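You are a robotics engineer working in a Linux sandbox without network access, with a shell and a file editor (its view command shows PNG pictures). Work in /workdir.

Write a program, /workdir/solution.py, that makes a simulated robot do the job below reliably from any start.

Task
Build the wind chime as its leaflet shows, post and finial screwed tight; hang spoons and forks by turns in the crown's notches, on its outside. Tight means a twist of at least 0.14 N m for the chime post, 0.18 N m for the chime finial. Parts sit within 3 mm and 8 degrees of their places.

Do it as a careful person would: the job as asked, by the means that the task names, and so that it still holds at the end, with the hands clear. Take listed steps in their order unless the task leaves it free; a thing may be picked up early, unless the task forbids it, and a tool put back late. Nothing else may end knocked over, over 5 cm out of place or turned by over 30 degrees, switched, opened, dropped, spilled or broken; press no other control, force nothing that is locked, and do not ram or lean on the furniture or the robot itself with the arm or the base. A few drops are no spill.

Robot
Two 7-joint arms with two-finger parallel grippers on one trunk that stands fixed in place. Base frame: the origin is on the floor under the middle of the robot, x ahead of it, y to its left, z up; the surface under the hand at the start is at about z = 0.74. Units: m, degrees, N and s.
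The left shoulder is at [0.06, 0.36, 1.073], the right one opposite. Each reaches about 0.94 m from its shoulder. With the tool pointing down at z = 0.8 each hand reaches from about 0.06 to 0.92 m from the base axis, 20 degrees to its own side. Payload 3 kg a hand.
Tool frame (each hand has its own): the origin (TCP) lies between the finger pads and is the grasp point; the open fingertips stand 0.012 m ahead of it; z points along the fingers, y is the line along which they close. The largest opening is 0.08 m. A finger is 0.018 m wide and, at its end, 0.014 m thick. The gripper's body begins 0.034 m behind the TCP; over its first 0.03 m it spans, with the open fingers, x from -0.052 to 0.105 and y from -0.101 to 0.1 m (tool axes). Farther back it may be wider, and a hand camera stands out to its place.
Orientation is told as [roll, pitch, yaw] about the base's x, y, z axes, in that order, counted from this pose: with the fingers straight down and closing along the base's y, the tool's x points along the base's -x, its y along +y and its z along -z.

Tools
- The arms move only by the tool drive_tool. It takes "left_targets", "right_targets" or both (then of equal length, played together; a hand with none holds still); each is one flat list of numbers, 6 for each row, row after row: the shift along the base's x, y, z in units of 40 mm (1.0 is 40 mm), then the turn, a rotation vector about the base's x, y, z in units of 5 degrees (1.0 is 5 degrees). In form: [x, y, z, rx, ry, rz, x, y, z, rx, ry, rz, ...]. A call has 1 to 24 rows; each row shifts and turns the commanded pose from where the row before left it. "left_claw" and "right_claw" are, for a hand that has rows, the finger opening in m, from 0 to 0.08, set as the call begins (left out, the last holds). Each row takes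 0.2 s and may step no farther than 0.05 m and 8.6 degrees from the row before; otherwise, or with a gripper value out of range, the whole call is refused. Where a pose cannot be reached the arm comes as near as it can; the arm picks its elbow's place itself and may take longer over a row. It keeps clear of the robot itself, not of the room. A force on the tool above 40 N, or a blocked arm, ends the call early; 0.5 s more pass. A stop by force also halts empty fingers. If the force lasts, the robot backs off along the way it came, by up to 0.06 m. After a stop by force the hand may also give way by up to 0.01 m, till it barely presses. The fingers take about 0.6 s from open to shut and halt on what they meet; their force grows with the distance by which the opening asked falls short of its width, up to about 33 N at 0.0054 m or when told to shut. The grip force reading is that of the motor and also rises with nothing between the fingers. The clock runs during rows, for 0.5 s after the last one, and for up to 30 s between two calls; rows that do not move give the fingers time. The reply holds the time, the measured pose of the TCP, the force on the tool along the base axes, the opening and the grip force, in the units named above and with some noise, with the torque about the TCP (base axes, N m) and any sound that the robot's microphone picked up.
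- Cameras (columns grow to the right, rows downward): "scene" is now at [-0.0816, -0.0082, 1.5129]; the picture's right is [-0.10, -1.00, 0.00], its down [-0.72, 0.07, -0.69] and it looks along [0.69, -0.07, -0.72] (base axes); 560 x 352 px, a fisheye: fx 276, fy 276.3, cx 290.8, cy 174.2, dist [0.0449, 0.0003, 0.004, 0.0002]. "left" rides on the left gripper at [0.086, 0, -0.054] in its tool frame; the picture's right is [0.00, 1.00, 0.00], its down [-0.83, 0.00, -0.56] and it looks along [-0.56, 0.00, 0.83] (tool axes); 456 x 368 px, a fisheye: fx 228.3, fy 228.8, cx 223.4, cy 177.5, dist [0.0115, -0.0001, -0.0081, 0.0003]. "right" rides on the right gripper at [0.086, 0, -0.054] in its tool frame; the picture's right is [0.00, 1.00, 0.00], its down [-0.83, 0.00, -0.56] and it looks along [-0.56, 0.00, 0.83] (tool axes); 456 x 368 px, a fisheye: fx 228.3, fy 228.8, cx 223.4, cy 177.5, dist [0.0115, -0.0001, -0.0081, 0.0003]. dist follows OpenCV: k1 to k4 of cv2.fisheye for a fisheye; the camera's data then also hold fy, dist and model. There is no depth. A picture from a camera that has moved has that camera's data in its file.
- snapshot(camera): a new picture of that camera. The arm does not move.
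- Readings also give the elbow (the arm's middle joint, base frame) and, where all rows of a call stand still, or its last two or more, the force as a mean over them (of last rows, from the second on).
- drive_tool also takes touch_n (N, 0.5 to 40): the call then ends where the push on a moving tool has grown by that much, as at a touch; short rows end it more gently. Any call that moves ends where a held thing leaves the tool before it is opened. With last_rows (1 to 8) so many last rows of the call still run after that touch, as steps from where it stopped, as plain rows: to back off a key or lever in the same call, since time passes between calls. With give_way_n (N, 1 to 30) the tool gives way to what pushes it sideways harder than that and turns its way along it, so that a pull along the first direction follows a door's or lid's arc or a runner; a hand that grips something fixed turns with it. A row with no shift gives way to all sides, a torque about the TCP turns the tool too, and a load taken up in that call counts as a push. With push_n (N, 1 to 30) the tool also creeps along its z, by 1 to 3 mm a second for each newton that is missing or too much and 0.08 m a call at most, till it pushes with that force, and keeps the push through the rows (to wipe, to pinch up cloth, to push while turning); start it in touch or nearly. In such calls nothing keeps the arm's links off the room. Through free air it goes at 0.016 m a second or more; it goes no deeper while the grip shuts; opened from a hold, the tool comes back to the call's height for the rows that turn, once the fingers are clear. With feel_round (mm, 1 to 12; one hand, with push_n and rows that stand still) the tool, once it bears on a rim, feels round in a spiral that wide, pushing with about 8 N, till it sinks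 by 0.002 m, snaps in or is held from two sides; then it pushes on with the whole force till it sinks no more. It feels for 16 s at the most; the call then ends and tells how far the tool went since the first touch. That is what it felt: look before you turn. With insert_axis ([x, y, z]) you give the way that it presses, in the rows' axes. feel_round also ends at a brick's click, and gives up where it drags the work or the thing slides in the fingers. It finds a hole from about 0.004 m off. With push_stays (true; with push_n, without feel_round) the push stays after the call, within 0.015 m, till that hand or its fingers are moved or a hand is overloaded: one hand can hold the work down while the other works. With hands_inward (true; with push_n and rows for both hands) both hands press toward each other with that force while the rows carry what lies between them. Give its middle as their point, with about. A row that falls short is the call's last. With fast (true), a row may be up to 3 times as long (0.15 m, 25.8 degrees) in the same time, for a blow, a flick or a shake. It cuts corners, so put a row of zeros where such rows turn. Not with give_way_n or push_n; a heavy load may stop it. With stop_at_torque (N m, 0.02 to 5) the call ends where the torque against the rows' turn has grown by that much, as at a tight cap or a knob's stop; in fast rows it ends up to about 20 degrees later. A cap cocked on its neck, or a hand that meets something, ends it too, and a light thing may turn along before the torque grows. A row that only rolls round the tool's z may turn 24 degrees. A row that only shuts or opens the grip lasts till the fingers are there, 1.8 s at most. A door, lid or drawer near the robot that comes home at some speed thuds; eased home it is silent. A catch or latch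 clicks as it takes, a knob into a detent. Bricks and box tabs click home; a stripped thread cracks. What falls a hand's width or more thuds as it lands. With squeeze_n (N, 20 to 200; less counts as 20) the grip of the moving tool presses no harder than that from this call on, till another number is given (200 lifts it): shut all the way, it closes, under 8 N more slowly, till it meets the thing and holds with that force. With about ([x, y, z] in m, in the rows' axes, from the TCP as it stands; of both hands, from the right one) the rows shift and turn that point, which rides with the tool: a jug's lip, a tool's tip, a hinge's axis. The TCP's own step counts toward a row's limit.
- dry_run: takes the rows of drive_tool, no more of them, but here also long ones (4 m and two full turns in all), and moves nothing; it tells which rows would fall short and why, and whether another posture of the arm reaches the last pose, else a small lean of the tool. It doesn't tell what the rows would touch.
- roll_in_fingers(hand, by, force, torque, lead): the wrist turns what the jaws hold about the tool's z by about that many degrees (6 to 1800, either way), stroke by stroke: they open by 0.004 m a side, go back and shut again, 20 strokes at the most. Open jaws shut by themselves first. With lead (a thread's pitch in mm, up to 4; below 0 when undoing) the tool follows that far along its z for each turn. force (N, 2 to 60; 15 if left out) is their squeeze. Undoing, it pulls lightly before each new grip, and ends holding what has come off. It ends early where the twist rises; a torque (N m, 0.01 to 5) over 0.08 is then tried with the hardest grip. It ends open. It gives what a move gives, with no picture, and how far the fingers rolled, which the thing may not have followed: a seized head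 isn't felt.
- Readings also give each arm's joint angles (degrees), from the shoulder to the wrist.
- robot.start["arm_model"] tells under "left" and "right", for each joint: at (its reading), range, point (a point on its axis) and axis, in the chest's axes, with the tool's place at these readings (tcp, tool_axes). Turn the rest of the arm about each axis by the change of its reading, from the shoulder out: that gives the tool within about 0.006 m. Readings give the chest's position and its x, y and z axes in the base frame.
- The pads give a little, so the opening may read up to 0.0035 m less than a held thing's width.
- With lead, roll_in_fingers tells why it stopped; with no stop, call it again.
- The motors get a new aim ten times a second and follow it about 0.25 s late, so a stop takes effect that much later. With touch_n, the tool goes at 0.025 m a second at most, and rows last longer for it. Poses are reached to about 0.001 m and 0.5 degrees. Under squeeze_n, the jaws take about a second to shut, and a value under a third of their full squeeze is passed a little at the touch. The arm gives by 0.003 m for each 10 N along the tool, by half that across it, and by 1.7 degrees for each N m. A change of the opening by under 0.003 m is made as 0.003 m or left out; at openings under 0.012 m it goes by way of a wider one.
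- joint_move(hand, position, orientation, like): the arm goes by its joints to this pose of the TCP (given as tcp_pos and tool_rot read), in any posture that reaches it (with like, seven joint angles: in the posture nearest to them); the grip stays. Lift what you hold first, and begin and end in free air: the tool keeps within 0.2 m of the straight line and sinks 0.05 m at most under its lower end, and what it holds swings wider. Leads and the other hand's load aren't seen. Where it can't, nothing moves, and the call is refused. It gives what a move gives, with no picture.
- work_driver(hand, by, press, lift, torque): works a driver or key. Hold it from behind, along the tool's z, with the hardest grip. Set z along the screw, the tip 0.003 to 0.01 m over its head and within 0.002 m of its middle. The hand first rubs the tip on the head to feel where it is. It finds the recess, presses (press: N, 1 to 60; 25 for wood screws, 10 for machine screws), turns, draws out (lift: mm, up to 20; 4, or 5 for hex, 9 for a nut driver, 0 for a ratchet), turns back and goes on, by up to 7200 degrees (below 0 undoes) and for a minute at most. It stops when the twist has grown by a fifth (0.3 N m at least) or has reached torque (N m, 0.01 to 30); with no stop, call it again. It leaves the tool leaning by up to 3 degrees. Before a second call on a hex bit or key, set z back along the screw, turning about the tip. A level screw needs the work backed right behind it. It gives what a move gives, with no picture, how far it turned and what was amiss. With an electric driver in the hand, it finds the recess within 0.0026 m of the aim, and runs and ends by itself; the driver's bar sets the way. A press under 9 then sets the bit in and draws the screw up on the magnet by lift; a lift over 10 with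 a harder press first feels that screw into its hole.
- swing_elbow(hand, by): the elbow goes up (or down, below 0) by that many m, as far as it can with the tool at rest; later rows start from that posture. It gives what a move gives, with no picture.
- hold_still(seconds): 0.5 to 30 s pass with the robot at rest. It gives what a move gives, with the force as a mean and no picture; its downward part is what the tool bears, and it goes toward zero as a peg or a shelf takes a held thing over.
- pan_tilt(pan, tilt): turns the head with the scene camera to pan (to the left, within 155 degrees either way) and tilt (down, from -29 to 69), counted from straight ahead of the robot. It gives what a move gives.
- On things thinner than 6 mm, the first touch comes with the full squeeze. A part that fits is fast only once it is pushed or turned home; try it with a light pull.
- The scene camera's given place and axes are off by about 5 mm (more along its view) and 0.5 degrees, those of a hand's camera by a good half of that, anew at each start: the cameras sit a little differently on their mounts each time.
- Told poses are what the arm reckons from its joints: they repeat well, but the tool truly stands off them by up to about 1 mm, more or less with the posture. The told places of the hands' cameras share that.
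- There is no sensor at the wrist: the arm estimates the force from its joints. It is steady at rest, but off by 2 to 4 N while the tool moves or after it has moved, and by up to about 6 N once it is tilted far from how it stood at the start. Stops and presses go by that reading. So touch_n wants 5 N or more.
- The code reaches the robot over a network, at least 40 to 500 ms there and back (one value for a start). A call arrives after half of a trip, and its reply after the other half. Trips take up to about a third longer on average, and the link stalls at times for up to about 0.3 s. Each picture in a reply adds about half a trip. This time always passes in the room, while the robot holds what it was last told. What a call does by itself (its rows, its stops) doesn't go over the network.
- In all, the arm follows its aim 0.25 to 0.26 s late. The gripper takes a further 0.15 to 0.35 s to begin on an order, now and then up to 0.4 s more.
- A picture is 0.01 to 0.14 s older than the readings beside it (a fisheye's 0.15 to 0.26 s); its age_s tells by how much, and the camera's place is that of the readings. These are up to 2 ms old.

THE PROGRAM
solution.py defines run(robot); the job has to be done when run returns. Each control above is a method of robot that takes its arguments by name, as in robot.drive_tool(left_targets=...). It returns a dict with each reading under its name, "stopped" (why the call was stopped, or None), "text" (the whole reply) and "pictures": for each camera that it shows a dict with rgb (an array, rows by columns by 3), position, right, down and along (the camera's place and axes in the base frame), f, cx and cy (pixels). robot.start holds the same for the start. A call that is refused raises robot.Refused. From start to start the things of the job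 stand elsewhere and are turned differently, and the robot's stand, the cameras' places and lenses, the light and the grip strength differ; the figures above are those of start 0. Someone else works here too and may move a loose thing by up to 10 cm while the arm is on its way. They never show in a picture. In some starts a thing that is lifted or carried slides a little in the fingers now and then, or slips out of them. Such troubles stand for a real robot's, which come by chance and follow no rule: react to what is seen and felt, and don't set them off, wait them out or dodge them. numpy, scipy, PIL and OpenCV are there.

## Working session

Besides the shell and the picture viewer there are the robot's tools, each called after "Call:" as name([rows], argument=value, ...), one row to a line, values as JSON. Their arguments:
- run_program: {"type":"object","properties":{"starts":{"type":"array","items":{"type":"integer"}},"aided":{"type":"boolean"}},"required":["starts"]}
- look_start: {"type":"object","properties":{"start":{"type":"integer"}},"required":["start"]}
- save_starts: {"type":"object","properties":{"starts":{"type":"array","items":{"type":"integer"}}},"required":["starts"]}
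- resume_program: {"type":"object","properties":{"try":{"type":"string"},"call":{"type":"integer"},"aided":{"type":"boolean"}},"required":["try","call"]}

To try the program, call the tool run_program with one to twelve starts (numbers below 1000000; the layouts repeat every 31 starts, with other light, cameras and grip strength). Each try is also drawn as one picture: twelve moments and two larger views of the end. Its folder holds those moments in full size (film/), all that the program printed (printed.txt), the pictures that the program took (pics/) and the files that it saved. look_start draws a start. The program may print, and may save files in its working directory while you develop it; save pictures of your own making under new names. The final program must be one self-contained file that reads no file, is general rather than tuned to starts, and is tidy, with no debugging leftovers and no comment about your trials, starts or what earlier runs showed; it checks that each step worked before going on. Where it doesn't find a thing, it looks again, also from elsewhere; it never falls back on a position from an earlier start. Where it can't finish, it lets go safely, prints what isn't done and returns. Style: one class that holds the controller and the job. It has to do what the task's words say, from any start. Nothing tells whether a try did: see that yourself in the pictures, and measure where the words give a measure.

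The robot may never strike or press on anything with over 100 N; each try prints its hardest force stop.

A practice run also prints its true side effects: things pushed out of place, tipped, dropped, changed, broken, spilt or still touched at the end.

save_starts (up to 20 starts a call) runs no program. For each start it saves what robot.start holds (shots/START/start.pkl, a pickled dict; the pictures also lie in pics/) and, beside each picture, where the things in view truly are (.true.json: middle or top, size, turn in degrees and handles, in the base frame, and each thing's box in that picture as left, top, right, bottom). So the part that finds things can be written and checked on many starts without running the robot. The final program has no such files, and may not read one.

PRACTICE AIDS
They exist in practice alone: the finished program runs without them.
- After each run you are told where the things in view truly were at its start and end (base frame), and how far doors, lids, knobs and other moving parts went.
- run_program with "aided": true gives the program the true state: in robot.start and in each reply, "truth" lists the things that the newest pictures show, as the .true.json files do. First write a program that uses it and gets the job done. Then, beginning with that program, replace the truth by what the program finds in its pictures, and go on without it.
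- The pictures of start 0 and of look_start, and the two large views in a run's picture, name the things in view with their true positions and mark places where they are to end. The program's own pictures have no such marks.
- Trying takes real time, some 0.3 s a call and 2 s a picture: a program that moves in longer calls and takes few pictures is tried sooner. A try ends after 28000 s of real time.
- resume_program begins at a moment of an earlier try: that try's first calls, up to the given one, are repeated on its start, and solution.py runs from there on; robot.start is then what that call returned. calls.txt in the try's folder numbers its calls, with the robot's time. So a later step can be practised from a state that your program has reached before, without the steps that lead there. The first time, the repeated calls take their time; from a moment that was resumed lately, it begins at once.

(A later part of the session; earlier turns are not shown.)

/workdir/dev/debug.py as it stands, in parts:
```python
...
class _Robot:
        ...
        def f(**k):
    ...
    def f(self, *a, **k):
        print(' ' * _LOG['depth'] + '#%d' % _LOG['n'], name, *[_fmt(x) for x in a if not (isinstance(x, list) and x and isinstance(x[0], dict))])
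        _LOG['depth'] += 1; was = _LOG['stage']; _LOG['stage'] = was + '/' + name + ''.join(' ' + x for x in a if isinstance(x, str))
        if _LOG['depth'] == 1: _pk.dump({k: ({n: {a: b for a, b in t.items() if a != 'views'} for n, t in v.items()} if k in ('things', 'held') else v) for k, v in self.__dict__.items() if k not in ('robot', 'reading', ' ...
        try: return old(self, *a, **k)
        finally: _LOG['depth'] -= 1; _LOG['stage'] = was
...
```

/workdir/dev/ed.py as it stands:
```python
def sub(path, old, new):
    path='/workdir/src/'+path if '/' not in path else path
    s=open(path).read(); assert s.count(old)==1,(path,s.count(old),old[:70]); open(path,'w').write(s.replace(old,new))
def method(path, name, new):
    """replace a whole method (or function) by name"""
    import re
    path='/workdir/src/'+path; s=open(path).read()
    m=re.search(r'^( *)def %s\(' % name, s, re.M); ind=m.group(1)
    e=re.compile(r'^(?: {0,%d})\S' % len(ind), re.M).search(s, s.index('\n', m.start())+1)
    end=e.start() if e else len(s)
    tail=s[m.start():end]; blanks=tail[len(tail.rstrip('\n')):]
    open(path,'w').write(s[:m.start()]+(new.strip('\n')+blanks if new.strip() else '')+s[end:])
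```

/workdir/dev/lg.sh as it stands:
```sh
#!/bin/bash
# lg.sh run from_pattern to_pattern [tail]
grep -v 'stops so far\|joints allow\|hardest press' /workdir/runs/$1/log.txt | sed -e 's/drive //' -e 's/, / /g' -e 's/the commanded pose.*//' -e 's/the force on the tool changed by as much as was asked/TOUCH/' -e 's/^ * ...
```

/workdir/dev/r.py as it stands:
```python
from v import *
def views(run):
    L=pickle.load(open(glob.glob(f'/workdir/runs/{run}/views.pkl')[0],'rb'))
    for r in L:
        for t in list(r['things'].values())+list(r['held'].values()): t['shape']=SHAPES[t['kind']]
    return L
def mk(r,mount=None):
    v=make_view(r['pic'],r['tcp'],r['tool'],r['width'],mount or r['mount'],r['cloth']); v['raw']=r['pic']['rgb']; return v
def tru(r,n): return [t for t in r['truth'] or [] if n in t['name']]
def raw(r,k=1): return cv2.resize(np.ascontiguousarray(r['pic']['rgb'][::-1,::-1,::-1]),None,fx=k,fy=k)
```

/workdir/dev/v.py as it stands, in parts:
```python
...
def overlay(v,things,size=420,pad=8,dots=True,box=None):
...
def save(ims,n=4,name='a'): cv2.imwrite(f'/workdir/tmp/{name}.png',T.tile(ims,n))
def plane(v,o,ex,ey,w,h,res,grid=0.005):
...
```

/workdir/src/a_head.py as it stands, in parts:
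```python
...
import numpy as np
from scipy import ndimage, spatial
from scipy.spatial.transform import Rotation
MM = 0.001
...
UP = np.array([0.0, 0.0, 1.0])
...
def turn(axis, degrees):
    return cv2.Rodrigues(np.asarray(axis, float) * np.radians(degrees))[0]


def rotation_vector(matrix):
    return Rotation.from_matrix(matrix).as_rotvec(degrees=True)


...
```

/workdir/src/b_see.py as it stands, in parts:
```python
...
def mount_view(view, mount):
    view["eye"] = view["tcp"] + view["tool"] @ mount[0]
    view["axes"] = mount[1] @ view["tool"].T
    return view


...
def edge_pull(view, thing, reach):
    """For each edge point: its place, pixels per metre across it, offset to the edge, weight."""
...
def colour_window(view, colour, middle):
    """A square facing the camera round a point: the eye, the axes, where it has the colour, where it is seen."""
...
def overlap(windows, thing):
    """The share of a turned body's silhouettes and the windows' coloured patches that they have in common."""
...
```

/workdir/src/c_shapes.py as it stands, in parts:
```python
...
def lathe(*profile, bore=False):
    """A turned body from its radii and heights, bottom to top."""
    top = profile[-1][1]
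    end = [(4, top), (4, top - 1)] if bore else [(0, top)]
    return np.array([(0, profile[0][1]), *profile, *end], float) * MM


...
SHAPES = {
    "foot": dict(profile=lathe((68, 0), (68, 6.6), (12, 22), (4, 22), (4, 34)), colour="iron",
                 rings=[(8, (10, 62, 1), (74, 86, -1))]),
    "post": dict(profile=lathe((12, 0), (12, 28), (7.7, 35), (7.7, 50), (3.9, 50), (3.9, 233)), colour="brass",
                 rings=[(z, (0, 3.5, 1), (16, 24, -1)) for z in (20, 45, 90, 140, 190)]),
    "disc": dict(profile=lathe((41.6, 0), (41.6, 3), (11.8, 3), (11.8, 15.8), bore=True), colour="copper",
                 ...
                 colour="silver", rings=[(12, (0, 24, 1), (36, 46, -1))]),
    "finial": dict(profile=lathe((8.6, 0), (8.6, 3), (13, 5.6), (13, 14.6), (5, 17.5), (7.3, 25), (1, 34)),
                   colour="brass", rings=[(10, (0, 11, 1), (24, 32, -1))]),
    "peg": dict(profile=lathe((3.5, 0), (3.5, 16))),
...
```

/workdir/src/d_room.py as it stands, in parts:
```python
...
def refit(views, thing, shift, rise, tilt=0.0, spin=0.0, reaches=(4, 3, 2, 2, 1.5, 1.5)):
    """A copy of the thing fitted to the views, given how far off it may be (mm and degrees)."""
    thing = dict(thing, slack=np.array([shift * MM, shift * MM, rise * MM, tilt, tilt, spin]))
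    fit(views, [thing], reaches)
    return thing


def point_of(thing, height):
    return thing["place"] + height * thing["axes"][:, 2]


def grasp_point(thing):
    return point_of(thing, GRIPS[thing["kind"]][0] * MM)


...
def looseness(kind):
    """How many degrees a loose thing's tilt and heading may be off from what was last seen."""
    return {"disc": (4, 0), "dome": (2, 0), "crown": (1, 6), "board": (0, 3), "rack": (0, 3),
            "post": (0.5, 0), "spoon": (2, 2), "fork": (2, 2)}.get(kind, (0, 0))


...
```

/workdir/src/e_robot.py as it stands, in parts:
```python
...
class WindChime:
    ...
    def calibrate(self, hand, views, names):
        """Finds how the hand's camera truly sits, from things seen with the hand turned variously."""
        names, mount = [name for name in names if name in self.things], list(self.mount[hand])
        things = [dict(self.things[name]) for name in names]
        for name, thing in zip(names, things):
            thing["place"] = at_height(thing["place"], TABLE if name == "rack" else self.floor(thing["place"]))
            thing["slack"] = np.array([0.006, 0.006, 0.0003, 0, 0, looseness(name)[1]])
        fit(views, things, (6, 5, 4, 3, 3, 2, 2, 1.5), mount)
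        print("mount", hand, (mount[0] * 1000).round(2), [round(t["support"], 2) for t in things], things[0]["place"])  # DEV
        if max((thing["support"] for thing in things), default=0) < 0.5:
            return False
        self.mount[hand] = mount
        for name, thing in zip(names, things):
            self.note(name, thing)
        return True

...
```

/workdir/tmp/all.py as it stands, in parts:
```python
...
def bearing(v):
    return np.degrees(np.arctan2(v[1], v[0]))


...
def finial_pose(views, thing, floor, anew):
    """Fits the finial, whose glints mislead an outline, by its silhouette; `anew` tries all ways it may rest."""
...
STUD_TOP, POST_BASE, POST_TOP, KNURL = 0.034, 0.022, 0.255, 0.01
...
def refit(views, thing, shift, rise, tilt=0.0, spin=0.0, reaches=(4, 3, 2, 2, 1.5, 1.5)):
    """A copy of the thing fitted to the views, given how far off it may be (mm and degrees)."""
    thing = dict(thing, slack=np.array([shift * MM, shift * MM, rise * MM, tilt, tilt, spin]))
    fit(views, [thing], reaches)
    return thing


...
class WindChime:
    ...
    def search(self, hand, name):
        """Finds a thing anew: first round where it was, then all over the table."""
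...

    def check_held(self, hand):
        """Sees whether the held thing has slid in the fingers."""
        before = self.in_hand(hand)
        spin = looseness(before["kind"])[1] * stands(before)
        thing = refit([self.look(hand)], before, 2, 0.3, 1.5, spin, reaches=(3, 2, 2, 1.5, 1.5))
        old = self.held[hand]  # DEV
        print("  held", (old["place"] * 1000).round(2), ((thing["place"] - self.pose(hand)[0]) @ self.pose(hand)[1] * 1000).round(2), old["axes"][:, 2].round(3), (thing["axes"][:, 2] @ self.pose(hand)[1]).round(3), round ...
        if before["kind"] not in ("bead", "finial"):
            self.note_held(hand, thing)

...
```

```bash
cd /workdir && cp -r src src_027 && cat dev/t24.py && cd dev && cat > p1.py <<'EOF'
from ed import *
sub('a_head.py','from scipy import ndimage, spatial','from scipy import linalg, ndimage, spatial')
method('b_see.py','fit','''
def slack_of(shift, rise, tilt=0.0, spin=0.0):
    """How far a thing may be off, in mm and degrees, as columns of shifts and turns along the base axes."""
    return np.diag([shift * MM, shift * MM, rise * MM, *np.radians([tilt, tilt, spin])])


def fit(views, things, reaches, mount=None):
    """Moves the things within their slack, and the camera's mount if given, till their outlines lie on the edges."""
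    slack = linalg.block_diag(*[thing["slack"] for thing in things], slack_of(4, 4, 0.5, 0.5) * bool(mount))
    moved = np.zeros(len(slack))
    for reach in reaches:
        matrix, target = np.eye(len(slack)), -moved
        for k, thing in enumerate(things):
            merits = []
            for view in views:
                points, gain, offset, merit = edge_pull(view, thing, reach)
                rows = np.zeros((len(points), len(slack)))
                rows[:, 6 * k:6 * k + 6] = np.c_[gain, np.cross(points - thing["place"], gain)]
                rows[:, -6:] = -np.c_[gain @ view["tool"], np.cross(points - view["eye"], gain) @ view["tool"]]
                rows = rows @ slack
                weight = merit * 150 / (len(points) + 50)
                matrix += rows.T @ (rows * weight[:, None])
                target = target + rows.T @ (weight * offset)
                merits.append(merit)
            merits = np.concatenate(merits)
            thing["support"] = float(merits.sum() / max(len(merits), 15))
        change = np.linalg.solve(matrix, target)
        moved += change
        change = (slack @ change).reshape(-1, 2, 3)
        for thing, (shift, spin) in zip(things, change):
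            thing["place"] = thing["place"] + shift
            thing["axes"] = cv2.Rodrigues(spin)[0] @ thing["axes"]
        if mount:
            mount[:] = mount[0] + change[-1, 0], mount[1] @ cv2.Rodrigues(change[-1, 1])[0].T
            for view in views:
                mount_view(view, mount)
''')
sub('d_room.py','thing = dict(thing, slack=np.array([shift * MM, shift * MM, rise * MM, tilt, tilt, spin]))','thing = dict(thing, slack=slack_of(shift, rise, tilt, spin))')
sub('e_robot.py','thing["slack"] = np.array([0.006, 0.006, 0.0003, 0, 0, looseness(name)[1]])','thing["slack"] = slack_of(6, 0.3, 0, looseness(name)[1])')
sub('d_room.py','''def point_of(thing, height):''','''def held_pose(view, thing):
    """A copy of a thing between the fingers fitted to their camera's view; it may have slid down and pivoted."""
    tcp, closing, kind = view["tcp"], view["tool"][:, 1], thing["kind"]
    window = kind == "finial" and colour_window(view, "brass", point_of(thing, KNURL))
    slides = np.arange(-1, 11, 1) if window else (0, 3, 6, 9)
    pivots = np.arange(-18, 19, {"post": 1.5, "finial": 3}.get(kind, 6))
    best = -1, None
    for slide, pivot in itertools.product(slides, pivots):
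        swing = turn(closing, pivot)
        trial = dict(thing, place=tcp + swing @ (thing["place"] - tcp) - slide * MM * UP, axes=swing @ thing["axes"])
        if window:
            trial["support"] = overlap([window], trial) ** 2
        else:
            trial["slack"] = np.zeros((6, 6))
            trial["slack"][:3, :3] = MM * np.c_[1.5 * UP, 0.4 * closing, 0.5 * np.cross(closing, UP)]
            for k, (axis, degrees) in enumerate([(closing, 3), (np.cross(closing, UP), 0.4), (UP, looseness(kind)[1])]):
                trial["slack"][:, 3 + k] = np.radians(degrees) * np.r_[np.cross(axis, trial["place"] - tcp), axis]
            fit([view], [trial], (4, 3, 2, 1.5, 1.5))
        merit = trial["support"] - 0.004 * abs(slide) - 0.003 * abs(pivot)
        if merit > best[0]:
            best = merit, trial
    return best[1]


def point_of(thing, height):''')
EOF
python p1.py && cat > t26.py <<'EOF'
from r import *
import time
for s in sys.argv[2:]:
    L=views(sys.argv[1]+'_start'+s); out=[]
    for i,r in enumerate(L):
        h=r['hand']
        if h not in r['held'] or 'check_held' not in r['stage']: continue
        t=r['held'][h]; v=mk(r); b=dict(t,place=r['tcp']+r['tool']@t['place'],axes=r['tool']@t['axes'])
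        t0=time.time(); f=held_pose(v,b); c=r['tool'][:,1]; a=np.cross(c,UP)
        d=(grasp_point(f)-grasp_point(b))*1000; pv=rotation_vector(f['axes']@b['axes'].T)@c
        flag=abs(d[2])>1 or abs(pv)>2 or abs(d@a)>0.7 or f['support']<0.45
        if flag: out.append('%d:%s[%.1f %.1f %.0f° s%.2f]'%(i,t['name'].replace(' ',''),d@a,d[2],pv,f['support']))
    print(s,*out,'cpu%.1f'%(time.time()-t0))
EOF
python t26.py 027 1 2 3 4 6 7 8 10 11 12 13
```

```text
from r import *
for s in sys.argv[1:]:
    L=views('027_start'+s)
    print('==',s)
    last=None
    for i,r in enumerate(L):
        for h,t in r['held'].items():
            if h!=r['hand']: continue
            k=t['kind']
            c=[x for x in (r['truth'] or []) if k in x['name']]
            if not c: continue
            key='centre'
            x=min(c,key=lambda x:np.linalg.norm(np.array(x[key])-r['tcp']))
            loc=(np.array(x[key])-r['tcp'])@r['tool']*1000
            if np.linalg.norm(loc)>130: continue
            if last is None or last[0]!=t['name']: print('\n  ',t['name'],loc.round(1),end=' '); 
            else:
                d=loc-last[1]
                print(d.round(1) if np.abs(d).max()>1.3 else '.',end=' ')
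            last=(t['name'],loc)
    print()
1 cpu0.2
2 cpu0.2
3 69:crown[0.0 -6.3 0° s0.64] 77:bead2[0.1 -1.7 1° s0.67] 82:dome[-0.8 0.0 0° s0.66] 93:finial[0.2 0.0 -3° s0.57] cpu0.1
4 36:disc[0.7 -0.0 -1° s0.57] 52:bead1[0.7 -0.7 0° s0.58] 55:bead1[0.8 -0.7 1° s0.59] 63:crown[0.1 0.1 1° s0.31] 90:finial[0.1 0.0 -3° s0.62] 97:finial[0.1 -0.0 -3° s0.64] 100:finial[0.3 -0.0 -6° s0.63] cpu0.1
6 31:post[0.2 -8.9 -12° s0.44] 34:post[0.2 -0.1 -9° s0.67] cpu0.7
7 34:post[0.2 -2.8 -0° s0.68] 61:bead1[0.1 -3.2 1° s0.68] 66:crown[0.0 -0.5 1° s0.34] 69:crown[0.0 -0.1 0° s0.34] 74:bead2[0.9 -0.6 1° s0.72] 77:bead2[1.0 -0.6 1° s0.69] 93:finial[0.2 0.0 -6° s0.65] 96:finial[0.2 0.0 -6° s0.64] 105:spoon1[-0.0 1.5 1° s0.41] 112:spoon2[-0.2 1.1 0° s0.60] 126:spoon4[0.3 1.2 6° s0.46] 133:fork1[-0.0 -2.1 1° s0.47] cpu0.1
8 62:bead1[0.6 -0.4 2° s0.56] 65:bead1[0.6 -1.4 0° s0.61] 78:bead2[0.8 -1.0 1° s0.62] 81:bead2[1.0 -1.3 1° s0.61] 103:finial[0.2 0.1 -3° s0.58] cpu0.0
10 cpu0.1
11 50:disc[1.5 -0.6 1° s0.62] 101:finial[0.2 1.0 -3° s0.48] 104:finial[-0.0 1.2 -3° s0.47] 113:spoon1[-0.1 1.1 -0° s0.49] cpu0.1
12 100:bead2[0.7 -0.8 1° s0.63] 103:bead2[1.1 -1.0 1° s0.69] cpu0.2
13 76:bead1[1.1 0.1 1° s0.68] 89:bead2[1.0 -0.4 1° s0.68] 92:bead2[1.0 -0.4 1° s0.65] 109:finial[0.3 0.0 -3° s0.58] 172:fork4[0.0 -1.0 0° s0.62] cpu0.1
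```

```bash
cd /workdir/dev && cat > t27.py <<'EOF'
from r import *
ims=[]
for s,i in ((6,31),(6,34),(4,63),(7,66),(3,69),(7,96),(13,89),(7,126)):
    r=views('027_start%d'%s)[i]; h=r['hand']; t=r['held'][h]; v=mk(r); b=dict(t,place=r['tcp']+r['tool']@t['place'],axes=r['tool']@t['axes'])
    ims.append(overlay(v,[held_pose(v,b)],300,pad=25))
save(ims,4)
EOF
python t27.py
```

```text
(no output)
```

View /workdir/tmp/a.png

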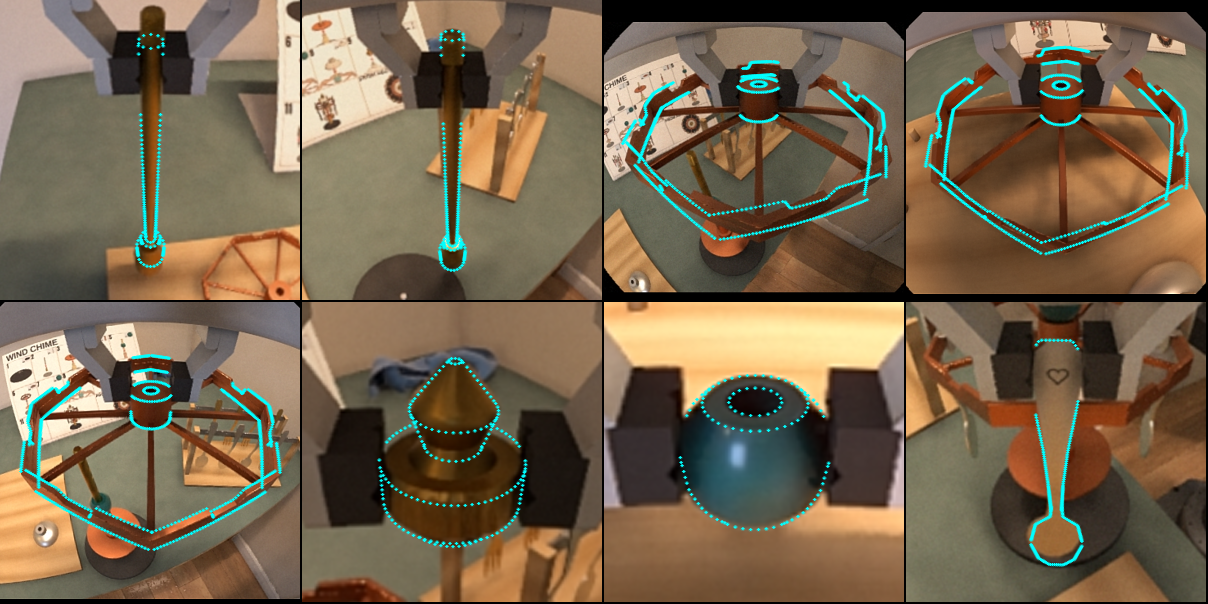

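```bash
cd /workdir/dev && cat > t27.py <<'EOF'
from r import *
import v as V
r=views('027_start6')[31]; h=r['hand']; t=r['held'][h]; v=mk(r); b=dict(t,place=r['tcp']+r['tool']@t['place'],axes=r['tool']@t['axes'])
print(tru(r,'post'), r['tcp'], t['place'], t['axes'][:,2])
c=r['tool'][:,1]; tcp=r['tcp']; ims=[]
for pv in np.arange(-15,4,1.5):
    sw=turn(c,pv); tr=dict(b,place=tcp+sw@(b['place']-tcp),axes=sw@b['axes'])
    f=refit([v],tr,0.01,0.01,reaches=(2,)); print(pv,round(f['support'],2),end='; ')
    if pv in(-12,-9,-6): ims.append(overlay(v,[tr],400,box=(point_of(b,0.03),50)))
save(ims,3)
for s,i in ((4,63),(7,66),(3,69)):
    r=views('027_start%d'%s)[i]; h=r['hand']; t=r['held'][h]; v=mk(r); b=dict(t,place=r['tcp']+r['tool']@t['place'],axes=r['tool']@t['axes'])
    print(); print([ (a,round(held_pose(v,dict(b,axes=turn(UP,a)@b['axes']))['support'],2)) for a in range(-18,23,5)])
EOF
python t27.py
```

```text
[{'name': 'chime post', 'centre': [0.859, 0.214, 0.895], 'size': [0.025, 0.025, 0.233], 'yaw': -90.0, 'tilt': 8, 'foot_top_z': [0.778, 1.012]}] [0.8448 0.2143 0.9926] [ 0.0326 -0.      0.2128] [-0.1495  0.     -0.9888]
-15.0 0.32; -13.5 0.32; -12.0 0.34; -10.5 0.34; -9.0 0.35; -7.5 0.33; -6.0 0.34; -4.5 0.32; -3.0 0.27; -1.5 0.26; 0.0 0.26; 1.5 0.26; 3.0 0.27; 
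[(-18, 0.28), (-13, 0.3), (-8, 0.31), (-3, 0.3), (2, 0.31), (7, 0.38), (12, 0.4), (17, 0.32), (22, 0.29)]

[(-18, 0.26), (-13, 0.27), (-8, 0.28), (-3, 0.31), (2, 0.39), (7, 0.61), (12, 0.33), (17, 0.28), (22, 0.28)]

[(-18, 0.33), (-13, 0.32), (-8, 0.34), (-3, 0.64), (2, 0.62), (7, 0.35), (12, 0.32), (17, 0.35), (22, 0.34)]
```

View /workdir/tmp/a.png

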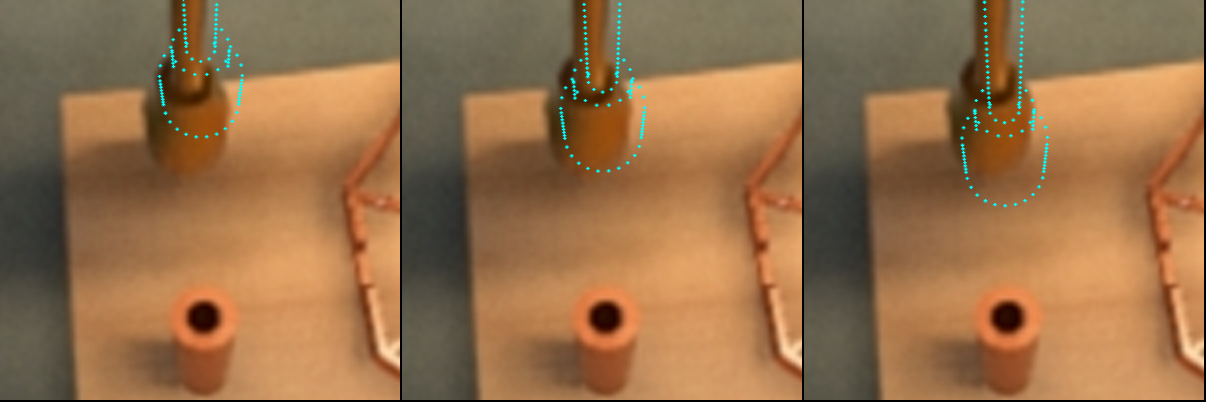

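```bash
cd /workdir/dev && cat > t27.py <<'EOF'
from r import *
L=views('027_start4'); ims=[]
for i in (60,61,62,63):
    r=L[i]; h=r['hand']; t=r['held'].get(h); v=mk(r); print(i,r['stage'][-40:],r['width'],tru(r,'crown'),bearing(r['tool'][:,1])-90)
    if t is None: ims.append(overlay(v,[r['things']['crown']],300)); continue
    b=dict(t,place=r['tcp']+r['tool']@t['place'],axes=r['tool']@t['axes']); print(bearing(b['axes'][:,0]),b['axes'][:,2])
    ims.append(overlay(v,[b],300))
save(ims,4)
EOF
python t27.py; ./lg.sh 027_start4 'stack_part crown' 'peck' 30 130
```

```text
60 ad crown/take_part crown/check_held left 0.0232 [{'name': 'copper crown', 'centre': [0.853, 0.198, 0.787], 'size': [0.143, 0.143, 0.018], 'yaw': -88.0, 'tilt': 0, 'foot_top_z': [0.778, 0.796]}] -11.172856777299629
1.6269793880270682 [ 0.0127 -0.006   0.9999]
61 /stack_part crown/thread crown/sight_tip 0.022 [{'name': 'copper crown', 'centre': [0.693, -0.013, 1.038], 'size': [0.143, 0.143, 0.018], 'yaw': -120.0, 'tilt': 1, 'foot_top_z': [1.028, 1.049]}] -52.55721093681359
-39.5192674000328 [-0.0017 -0.0064  1.    ]
62 /stack_part crown/thread crown/sight_tip 0.022 [{'name': 'copper crown', 'centre': [0.606, -0.08, 1.038], 'size': [0.143, 0.143, 0.018], 'yaw': -120.0, 'tilt': 0, 'foot_top_z': [1.029, 1.048]}] -52.50000000000001
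-39.46287209562907 [-0.0039  0.0051  1.    ]
63 n/thread crown/sight_tip/check_held left 0.022 [{'name': 'copper crown', 'centre': [0.605, -0.081, 1.039], 'size': [0.143, 0.143, 0.018], 'yaw': -120.0, 'tilt': 0, 'foot_top_z': [1.029, 1.048]}] -52.50000000000001
-39.46287209562907 [-0.0039  0.0051  1.    ]
.317 l t546 [0.853 0.1981 0.8414] [-0.2 -7.9 -11.6] F [-0.1 0.4 0.3] Tz 0.09 w 0.08 0.1 q 8 62 5 57 -5 53 2
view 57
close crown [0.8527 0.1981 0.7475] [0.009 -0.005 1. ] 0.59
.319 l t547 [0.8532 0.1976 0.7969] [0.2 -7.8 -11.7] F [-1.4 0.2 -0.9] Tz 0.19 w 0.0401 0.1 q 9 67 5 54 -6 51 2
view 58
close crown [0.8529 0.198 0.7478] [0.011 -0.004 1. ] 0.55
.321 l t549 [0.8528 0.1983 0.7666] [-0.2 -7.9 -11.1] F [0.7 1.1 1.3] Tz 0.21 w 0.0401 0.0 q 9 71 5 52 -6 49 2
view 59
close crown [0.853 0.198 0.7478] [0.011 -0.004 1. ] 0.51
.323 l t550 [0.8528 0.1983 0.7668] [-0.2 -8.0 -11.1] F [0.7 1.0 1.4] Tz 0.21 w 0.0401 0.0 q 9 71 5 52 -6 49 2
.324 l t552 [0.854 0.1977 0.7675] [0.3 -7.9 -11.2] F [-0.3 1.7 0.3] Tz 0.1 w 0.0401 0.0 q 9 72 4 51 -6 50 3
.325 l t552 [0.8539 0.1977 0.7672] [0.2 -7.9 -11.2] F [-0.3 1.7 0.3] Tz 0.09 w 0.0401 0.0 q 9 72 4 51 -6 50 3
.326 l t554 [0.8525 0.1976 0.766] [0.2 -7.8 -11.2] F [0.0 1.5 0.5] Tz 0.16 w 0.0401 0.0 q 9 71 4 51 -6 50 3
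.327 l t556 [0.8526 0.1976 0.7663] [0.4 -7.9 -11.2] F [0.1 1.6 0.7] Tz 0.14 w 0.0232 42.5 q 9 71 4 51 -6 50 3
.328 l t557 [0.8528 0.1978 0.7964] [0.2 -7.8 -11.2] F [-0.3 0.3 -3.8] Tz 0.0 w 0.0232 41.8 q 9 67 4 54 -6 51 3
#328 check_held left
view 60
held [2.1 -0. 17.78] [2.14 -0.22 18.25] [-0.149 0. -0.989] [-0.147 0.007 -0.989] 0.56
#329 sight_tip -52.54 0.255 0.06
.330 l t559 [0.8519 0.1979 0.99] [-0.3 -8.1 -11.1] F [-0.3 0.1 -2.5] Tz 0.12 w 0.0232 42.1 q 9 52 5 53 -4 67 2
.331 l t562 [0.6923 -0.0129 1.0481] [0.3 -8.2 -52.6] F [-0.3 1.6 -1.8] Tz 0.08 w 0.022 41.9 q 17 32 17 81 -7 61 -19
view 61
.333 l t563 [0.6045 -0.0798 1.0483] [0.0 -8.8 -52.5] F [-1.1 0.7 -3.6] Tz 0.15 w 0.022 41.8 q 22 24 20 92 -7 56 -10
view 62
tip [0.6486 -0.0471 0.7387] 0.62
#334 check_held left
view 63
held [2.14 -0. 18.25] [2.14 -0.22 18.13] [-0.147 0. -0.989] [-0.156 -0.002 -0.988] 0.31
.336 l t565 [0.648 -0.0467 1.0317] [0.0 -8.8 -52.4] F [-1.4 0.1 -2.5] Tz 0.1 w 0.022 42.1 q 19 28 18 89 -7 56 -14
#336 peck [0.6482 -0.047 0.9937] (-52.54,8.975) -0.003 0.006 0.0007
```

View /workdir/tmp/a.png

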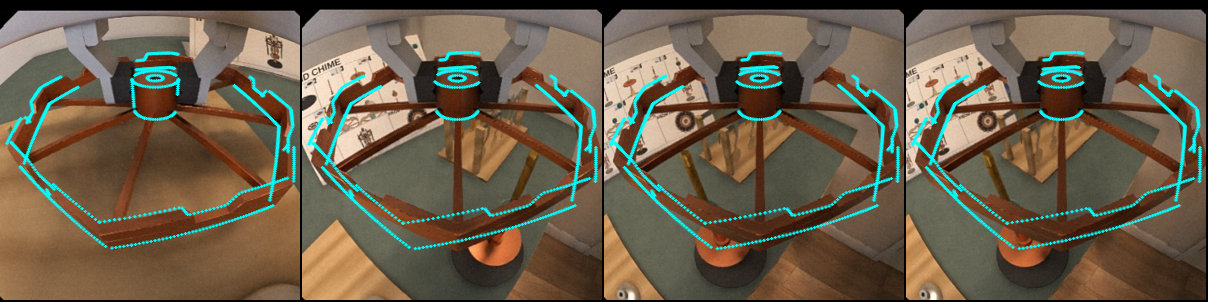

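```bash
cd /workdir/dev && cat > p2.py <<'EOF'
from ed import *
method('d_room.py','held_pose','''
def held_pose(view, thing):
    """A copy of a thing between the fingers fitted to their camera's view; it may have slid down and pivoted."""
    tcp, closing, trials = view["tcp"], view["tool"][:, 1], []
    ahead = np.cross(closing, UP)
    for slide, pivot in itertools.product(range(0, 11, 2), range(-18, 19, 2)):
        swing = turn(closing, pivot)
        place = tcp + swing @ (thing["place"] - tcp) - slide * MM * UP
        shifts = [np.r_[MM * way, 0, 0, 0] for way in (1.5 * UP, 0.2 * closing, 0.2 * ahead)]
        turns = [np.radians(np.r_[np.cross(axis, place - tcp), axis])
                 for axis in (2 * closing, 0.6 * ahead, looseness(thing["kind"])[1] * UP)]
        trials.append(dict(thing, place=place, axes=swing @ thing["axes"], slack=np.transpose(shifts + turns),
                           doubt=0.004 * slide + 0.004 * abs(pivot)))
    for reaches, count in (((4, 3), 10), ((3, 2, 1.5, 1.5), 1)):
        for trial in trials:
            fit([view], [trial], reaches)
        trials = sorted(trials, key=lambda other: other["doubt"] - other["support"])[:count]
    return trials[0]
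''')
EOF
python p2.py; sed -i "s/out.append('%d:%s\[%.1f %.1f %.0f° s%.2f\]'%(i,t\['name'\].replace(' ',''),d@a,d\[2\],pv,f\['support'\]))/out.append('%d:%s[%.1f %.1f %.0f° r%.1f s%.2f]'%(i,t['name'].replace(' ',''),d@a,d[2],pv,rotation_vector(f['axes']@b['axes'].T)@a,f['support']))/" t26.py; python t26.py 027 1 2 3 4 6 7 8 10 11 12 13
```

```text
1 cpu0.5
2 39:post[0.1 1.0 0° r-0.1 s0.66] cpu0.4
3 69:crown[-0.0 -6.3 0° r0.1 s0.64] 77:bead2[0.0 -1.7 1° r-0.1 s0.68] 93:finial[-0.0 1.4 2° r0.1 s0.43] 96:finial[0.1 0.8 -4° r0.2 s0.52] cpu0.3
4 63:crown[0.0 0.3 2° r0.1 s0.33] 87:finial[0.3 0.1 -5° r0.6 s0.47] 90:finial[0.2 0.1 -5° r0.7 s0.49] 97:finial[0.3 0.3 -5° r0.5 s0.51] 100:finial[0.4 0.2 -5° r0.2 s0.50] 109:spoon1[0.0 1.5 0° r0.3 s0.54] cpu0.3
6 31:post[0.1 0.2 -9° r1.2 s0.68] 34:post[0.1 -0.0 -9° r0.4 s0.67] cpu0.4
7 31:post[0.0 -1.5 0° r-0.1 s0.65] 34:post[0.0 -1.5 -0° r0.0 s0.68] 61:bead1[0.0 -3.1 1° r0.0 s0.67] 66:crown[0.0 -0.5 1° r-0.2 s0.34] 69:crown[0.0 -0.1 0° r-0.0 s0.33] 93:finial[0.5 0.1 -5° r0.1 s0.43] 96:finial[0.4 0.2 -5° r-0.2 s0.47] 105:spoon1[0.1 1.5 3° r1.1 s0.49] 112:spoon2[-0.1 1.0 0° r0.0 s0.60] 126:spoon4[0.0 0.1 4° r1.4 s0.59] 133:fork1[-0.0 0.2 3° r1.1 s0.53] cpu0.3
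8 62:bead1[0.3 -0.2 2° r0.3 s0.55] 65:bead1[0.3 -1.2 0° r0.0 s0.60] 103:finial[0.6 -2.3 1° r-0.1 s0.38] cpu0.5
10 cpu0.3
11 50:disc[1.3 -0.4 1° r0.4 s0.59] 101:finial[0.4 2.7 -8° r0.1 s0.37] 104:finial[-0.2 0.8 -8° r-0.0 s0.37] 113:spoon1[-0.1 1.3 -0° r0.3 s0.50] cpu0.3
12 cpu0.4
13 109:finial[1.2 -1.9 -3° r-0.0 s0.47] 172:fork4[0.0 -1.1 0° r-0.4 s0.63] cpu0.3
```

```bash
cd /workdir/dev && cat > t28.py <<'EOF'
from r import *
ims=[]
for s in (1,2,3,4,7,8,10,11,12,13):
    L=views('027_start%d'%s)
    for i,r in enumerate(L):
        h=r['hand']
        if h not in r['held'] or r['held'][h]['kind']!='finial' or 'sight_tip/check' not in r['stage']: continue
        t=r['held'][h]; v=mk(r); b=dict(t,place=r['tcp']+r['tool']@t['place'],axes=r['tool']@t['axes']); f=held_pose(v,b); c=r['tool'][:,1]; a=np.cross(c,UP)
        w=colour_window(v,'brass',point_of(b,KNURL))
        best=max((overlap([w],dict(b,place=r['tcp']+turn(c,p)@(b['place']-r['tcp'])-z*MM*UP,axes=turn(c,p)@b['axes'])),z,p) for z in np.arange(-3,5,.5) for p in range(-12,13,2))
        T=tru(r,'finial'); 
        print(s,i,'edge',((f['place']-b['place'])*1000@np.c_[a,UP]).round(1),round(rotation_vector(f['axes']@b['axes'].T)@c),round(f['support'],2),'sil',np.round(best,2),'true',[(x.get('tilt'),((x['centre']-point_of(b,0.016))*1000@np.c_[a,UP]).round(1)) for x in T])
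        ims+= [overlay(v,[b],200,pad=15)]
save(ims,6)
EOF
python t28.py; for s in 3 4 7 8 11 13; do echo $s $(./lg.sh 027_start$s 'fit_finial' 'straddle' 400 | grep '^peck\|^sunk' | cut -c1-42 | cut -d']' -f1); done
```

```text
3 96 edge [0.8 0.9] -4 0.52 sil [ 0.72 -0.5  -6.  ] true []
4 90 edge [1.2 0.2] -5 0.49 sil [  0.8   0.  -12. ] true [(0, array([0.9, 0.4]))]
4 100 edge [1.3 0.3] -5 0.5 sil [  0.8   0.  -10. ] true [(0, array([-0.5,  0.3]))]
7 96 edge [1.4 0.3] -5 0.47 sil [ 0.8  0.  -8. ] true [(0, array([-0.4,  0. ]))]
11 104 edge [1.4 0.9] -8 0.37 sil [ 0.71 -2.5  -6.  ] true []
13 112 edge [0.6 1. ] -2 0.57 sil [ 0.72 -0.5  -4.  ] true []
3 peck -0.003 0 0 [0.8 -0.2 -5.8 sunk [-0.1 0. 5.8437
4 peck -0.003 0 0 [0. -0.2 1.1 peck -0.003 -1 0 [-0.5 -0.1 -3.2 peck -0.003 1 0 [1. 0. 2.1 peck -0.003 0 1 [-0.6 0.3 -2.7 peck -0.003 0 -1 [0.1 -1.5 2.5 peck -0.003 -1 -1 [-0.8 -0.2 -2.4 peck -0.003 1 1 [0.9 1. 2.7 peck -0.003 -1 1 [-1. 0.3 -2.4 peck -0.003 1 -1 [0.9 -0.8 2.7 peck -0.003 -2 0 [-1.1 0.3 -2.1 peck -0.003 2 0 [1.9 -0. 3. peck -0.003 0 2 [-0.3 0.2 -2.2 peck -0.003 0 -2 [0.4 -1.2 3.1 peck -0.003 0 0 [-0.1 0.2 -4. sunk [0. 0. 4.0425
7 peck -0.003 0 0 [0.1 0.2 -4.7 sunk [-0.1187 -0.0866 4.803
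8
11 peck -0.003 0 0 [0.8 0.3 -5.2 sunk [0. 0. 5.1683
13 peck -0.003 0 0 [0.3 0.4 -5.4 sunk [0. 0. 5.3504
```

View /workdir/tmp/a.png

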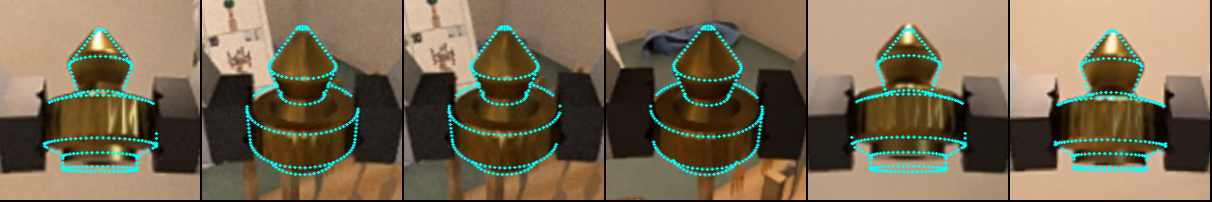

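```bash
cd /workdir/dev && cat > t29.py <<'EOF'
from r import *
ims=[]
for s,i in ((13,112),(11,104),(7,96),(4,100)):
    r=views('027_start%d'%s)[i]; t=r['held']['left']; v=mk(r); b=dict(t,place=r['tcp']+r['tool']@t['place'],axes=r['tool']@t['axes'])
    ims.append(plane(v,point_of(b,0.015),r['tool'][:,1]*-1,-b['axes'][:,2],0.034,0.046,0.0001))
cv2.imwrite('/workdir/tmp/a.png',np.clip(np.hstack(ims)*1.4,0,255).astype(np.uint8))
EOF
python t29.py
```

```text
(no output)
```

View /workdir/tmp/a.png

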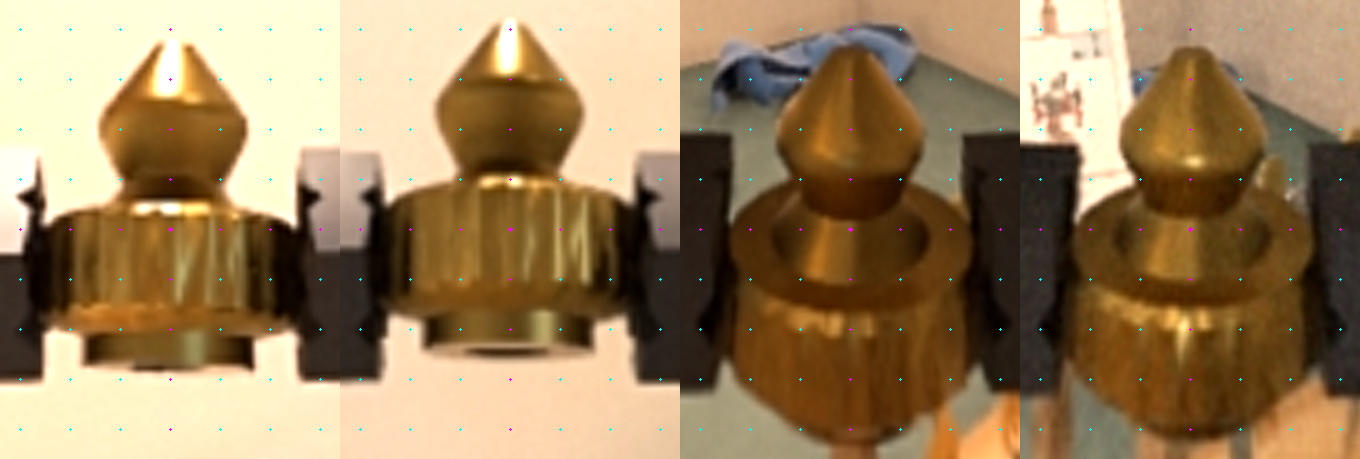

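```bash
cd /workdir/dev && cat > t30.py <<'EOF'
from r import *
import v as V
old=SHAPES['finial']['profile'].copy()
new=lathe((8.5,0),(8.5,3),(13,3.6),(13,14.4),(8,15),(4.5,18.7),(7.4,23.8),(1.5,32))
for s in (1,2,3,4,6,7,8,10,11,12,13):
    L=views('027_start%d'%s); S=[r for r in L if 'study_finial' in r['stage']]
    if len(S)<3: continue
    S=S[-3:]; vs=[mk(r) for r in S]; t=S[0]['things']['finial']; out=[]
    for prof in (old,new):
        SHAPES['finial']['profile']=prof
        f=max((finial_pose(vs,t,fl,True) for fl in (0.74,0.748)),key=lambda x:x['support'])
        out.append('%s %s s%.2f'%((point_of(f,0.016)*1000).round(1),f['pose'][2:].round(0),f['support']))
    T=[x for r in S for x in tru(r,'finial')]
    print(s,*out,[(x['centre'],x.get('tilt')) for x in T[:1]])
EOF
python t30.py
cat > p3.py <<'EOF'
from ed import *
sub('c_shapes.py','''lathe((8.6, 0), (8.6, 3), (13, 5.6), (13, 14.6), (5, 17.5), (7.3, 25), (1, 34)),
                   colour''','''lathe((8.5, 0), (8.5, 3), (13, 3.6), (13, 14.4), (8, 15), (4.5, 18.7), (7.4, 23.8), (1.5, 32)),
                   colour''')
EOF
python p3.py; python t28.py
```

```text
1 [577.5  88.6 760.7] [207.  90.] s0.76 [577.2  88.3 760.7] [207.  90.] s0.76 [([0.576, 0.089, 0.761], 90)]
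2 [615.  125.3 750. ] [105. 122.] s0.68 [614.7 126.3 750. ] [105. 121.] s0.66 [([0.614, 0.127, 0.751], 118)]
3 [571.4 287.2 752.7] [159.  90.] s0.67 [570.9 287.5 752.7] [160.  90.] s0.66 []
4 [732.2 260.7 764. ] [0. 0.] s0.80 [732.5 260.7 764. ] [0. 0.] s0.74 [([0.732, 0.261, 0.764], 0)]
6 [628.  -30.6 750.9] [117. 114.] s0.69 [627.1 -30.1 750.6] [120. 117.] s0.69 [([0.628, -0.029, 0.751], 118)]
7 [746.4 379.6 756. ] [0. 0.] s0.77 [746.5 379.3 756. ] [0. 0.] s0.71 [([0.746, 0.38, 0.756], 0)]
8 [690.9 272.1 760.7] [164.  90.] s0.71 [690.2 272.3 760.7] [165.  90.] s0.70 [([0.69, 0.273, 0.761], 90)]
10 [651.3 -90.3 751.3] [165. 111.] s0.73 [650.5 -89.8 751.2] [168. 111.] s0.73 []
11 [778.1 327.6 752.7] [228.  90.] s0.70 [778.  327.6 752.7] [228.  90.] s0.70 []
12 [690.4 317.9 760.7] [164.  90.] s0.67 [690.  318.  760.7] [166.  90.] s0.67 []
13 [795.  459.7 752.7] [279.  90.] s0.65 [795.4 459.  752.7] [276.  90.] s0.64 []
3 96 edge [1.  1.4] -6 0.52 sil [ 0.73 -1.5  -2.  ] true []
4 90 edge [-0.4  0.5] 2 0.42 sil [  0.79  -1.5  -12.  ] true [(0, array([0.9, 0.4]))]
4 100 edge [-0.7  0.2] 4 0.45 sil [  0.79  -1.5  -12.  ] true [(0, array([-0.5,  0.3]))]
7 96 edge [-0.9  0.2] 5 0.4 sil [ 0.79 -0.5   0.  ] true [(0, array([-0.4,  0. ]))]
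11 104 edge [2.3 1.5] -13 0.37 sil [ 0.72 -2.5  -6.  ] true []
13 112 edge [0.7 1.1] -3 0.59 sil [ 0.73 -0.5  -4.  ] true []
```

```bash
cd /workdir/dev && cat > p4.py <<'EOF'
from ed import *
sub('d_room.py','''    ahead = np.cross(closing, UP)
    for slide, pivot in itertools.product(range(0, 11, 2), range(-18, 19, 2)):''','''    ahead, play = np.cross(closing, UP), 0 if thing["kind"] == "finial" else 2
    for slide, pivot in itertools.product(range(-2, 11, 2), np.unique(play * np.arange(-9, 10))):''')
sub('d_room.py','(2 * closing, 0.6','(play * closing, 0.6')
sub('d_room.py','0.004 * slide +','0.004 * abs(slide) +')
EOF
python p4.py; python t28.py | cut -c1-40; cat > p5.py <<'EOF'
from ed import *
sub('c_shapes.py','''lathe((8.5, 0), (8.5, 3), (13, 3.6), (13, 14.4), (8, 15), (4.5, 18.7), (7.4, 23.8), (1.5, 32)),
                   colour''','''lathe((8.6, 0), (8.6, 3), (13, 4.6), (13, 14.6), (5, 17.5), (7.3, 24.5), (1.2, 33)),
                   colour''')
EOF
python p5.py;  python t28.py | cut -c1-40; sed -i 's/^new=.*/new=old; old=lathe((8.6, 0), (8.6, 3), (13, 5.6), (13, 14.6), (5, 17.5), (7.3, 25), (1, 34))/' t30.py; python t30.py | cut -c1-100
```

```text
3 96 edge [-0.1  1.7] 0 0.47 sil [ 0.73 
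4 90 edge [0.1 1.1] 0 0.43 sil [  0.79  
4 100 edge [0.1 1.4] 0 0.42 sil [  0.79 
7 96 edge [-0.   1.7] 0 0.38 sil [ 0.79 
11 104 edge [0.  2.6] 0 0.42 sil [ 0.72 
13 112 edge [-0.1  1.2] 0 0.5 sil [ 0.73
3 96 edge [-0.   1.5] 0 0.52 sil [ 0.73 
4 90 edge [-0.   0.9] 0 0.49 sil [ 0.79 
4 100 edge [-0.  1.] 0 0.5 sil [ 0.8 -0.
7 96 edge [-0.1  1.2] 0 0.49 sil [ 0.79 
11 104 edge [0.2 2.7] 0 0.47 sil [ 0.72 
13 112 edge [-0.   1.2] 0 0.54 sil [ 0.7
1 [577.5  88.6 760.7] [207.  90.] s0.76 [577.5  88.6 760.7] [207.  90.] s0.77 [([0.576, 0.089, 0.761
2 [615.  125.3 750. ] [105. 122.] s0.68 [614.7 125.6 750. ] [105. 122.] s0.67 [([0.614, 0.127, 0.751
3 [571.4 287.2 752.7] [159.  90.] s0.67 [570.8 287.8 752.7] [156.  90.] s0.67 []
4 [732.2 260.7 764. ] [0. 0.] s0.80 [732.5 260.7 764. ] [0. 0.] s0.77 [([0.732, 0.261, 0.764], 0)]
6 [628.  -30.6 750.9] [117. 114.] s0.69 [627.2 -30.2 750.6] [120. 117.] s0.69 [([0.628, -0.029, 0.75
7 [746.4 379.6 756. ] [0. 0.] s0.77 [746.5 379.3 756. ] [0. 0.] s0.74 [([0.746, 0.38, 0.756], 0)]
8 [690.9 272.1 760.7] [164.  90.] s0.71 [691.  272.1 760.7] [160.  90.] s0.71 [([0.69, 0.273, 0.761]
10 [651.3 -90.3 751.3] [165. 111.] s0.73 [650.6 -90.2 751.1] [166. 113.] s0.74 []
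11 [778.1 327.6 752.7] [228.  90.] s0.70 [778.  327.6 752.7] [228.  90.] s0.70 []
12 [690.4 317.9 760.7] [164.  90.] s0.67 [690.4 318.  760.7] [165.  90.] s0.68 []
13 [795.  459.7 752.7] [279.  90.] s0.65 [795.2 459.4 752.7] [277.  90.] s0.65 []
```

```bash
cd /workdir && cat > dev/t31.py <<'EOF'
import re,glob,collections,numpy as np
D=collections.defaultdict(list)
for f in glob.glob('runs/027_*/log.txt'):
    name=None
    for l in open(f):
        m=re.search(r'#\d+ thread (\w+)',l)
        if m: name=m.group(1)
        m=re.search(r'#\d+ peck \[(.*?)\]',l)
        if m: tz=float(m.group(1).split(',')[2])
        m=re.match(r'\s+peck (\S+) \S+ \S+ \[(.*?)\].* (True|False)',l)
        if m:
            z=tz*1000+float(m.group(2).split()[2]); D[name,m.group(1),m.group(3)].append(round((774 if name=='post' else 995)-z,1))
for k in sorted(D): print(k,len(D[k]),np.percentile(D[k],[0,10,50,90,100]).round(1))
EOF
python dev/t31.py
```

```text
('bead', '-0.003', 'False') 15 [4.1 5.7 6.4 7.7 8.6]
('bead', '-0.003', 'True') 17 [-2.9 -2.5 -2.3 -1.2  4.3]
('bead', '0.007', 'False') 15 [15.3 16.5 17.2 18.3 18.7]
('bead', '0.007', 'True') 25 [ 8.   8.4  9.3 11.3 11.6]
('crown', '-0.003', 'False') 8 [5.  5.4 6.8 7.5 8.1]
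('crown', '0.007', 'False') 8 [16.3 16.8 17.4 18.6 18.8]
('crown', '0.007', 'True') 18 [ 5.1  8.8 11.5 11.8 11.8]
('disc', '-0.003', 'False') 10 [5.5 5.8 6.6 7.3 7.4]
('disc', '0.007', 'False') 10 [16.5 16.5 17.4 18.7 18.7]
('disc', '0.007', 'True') 23 [10.3 10.4 10.8 11.6 11.8]
('dome', '-0.003', 'False') 7 [5.6 5.8 6.1 6.7 7. ]
('dome', '0.007', 'False') 7 [16.3 16.5 17.  17.7 17.9]
('dome', '0.007', 'True') 33 [ 9.9 10.3 10.4 11.4 11.5]
('finial', '-0.003', 'False') 3 [5.  5.  5.1 5.3 5.3]
('finial', '-0.003', 'True') 15 [-1.  -0.8  4.2  5.2  5.4]
('post', '-0.003', 'False') 11 [5.1 5.2 5.5 6.3 6.6]
('tube', '-0.003', 'False') 9 [5.7 5.9 6.6 7.3 7.6]
('tube', '0.007', 'False') 9 [16.2 16.4 17.3 18.5 19. ]
('tube', '0.007', 'True') 15 [10.3 10.4 10.9 11.2 11.3]
```

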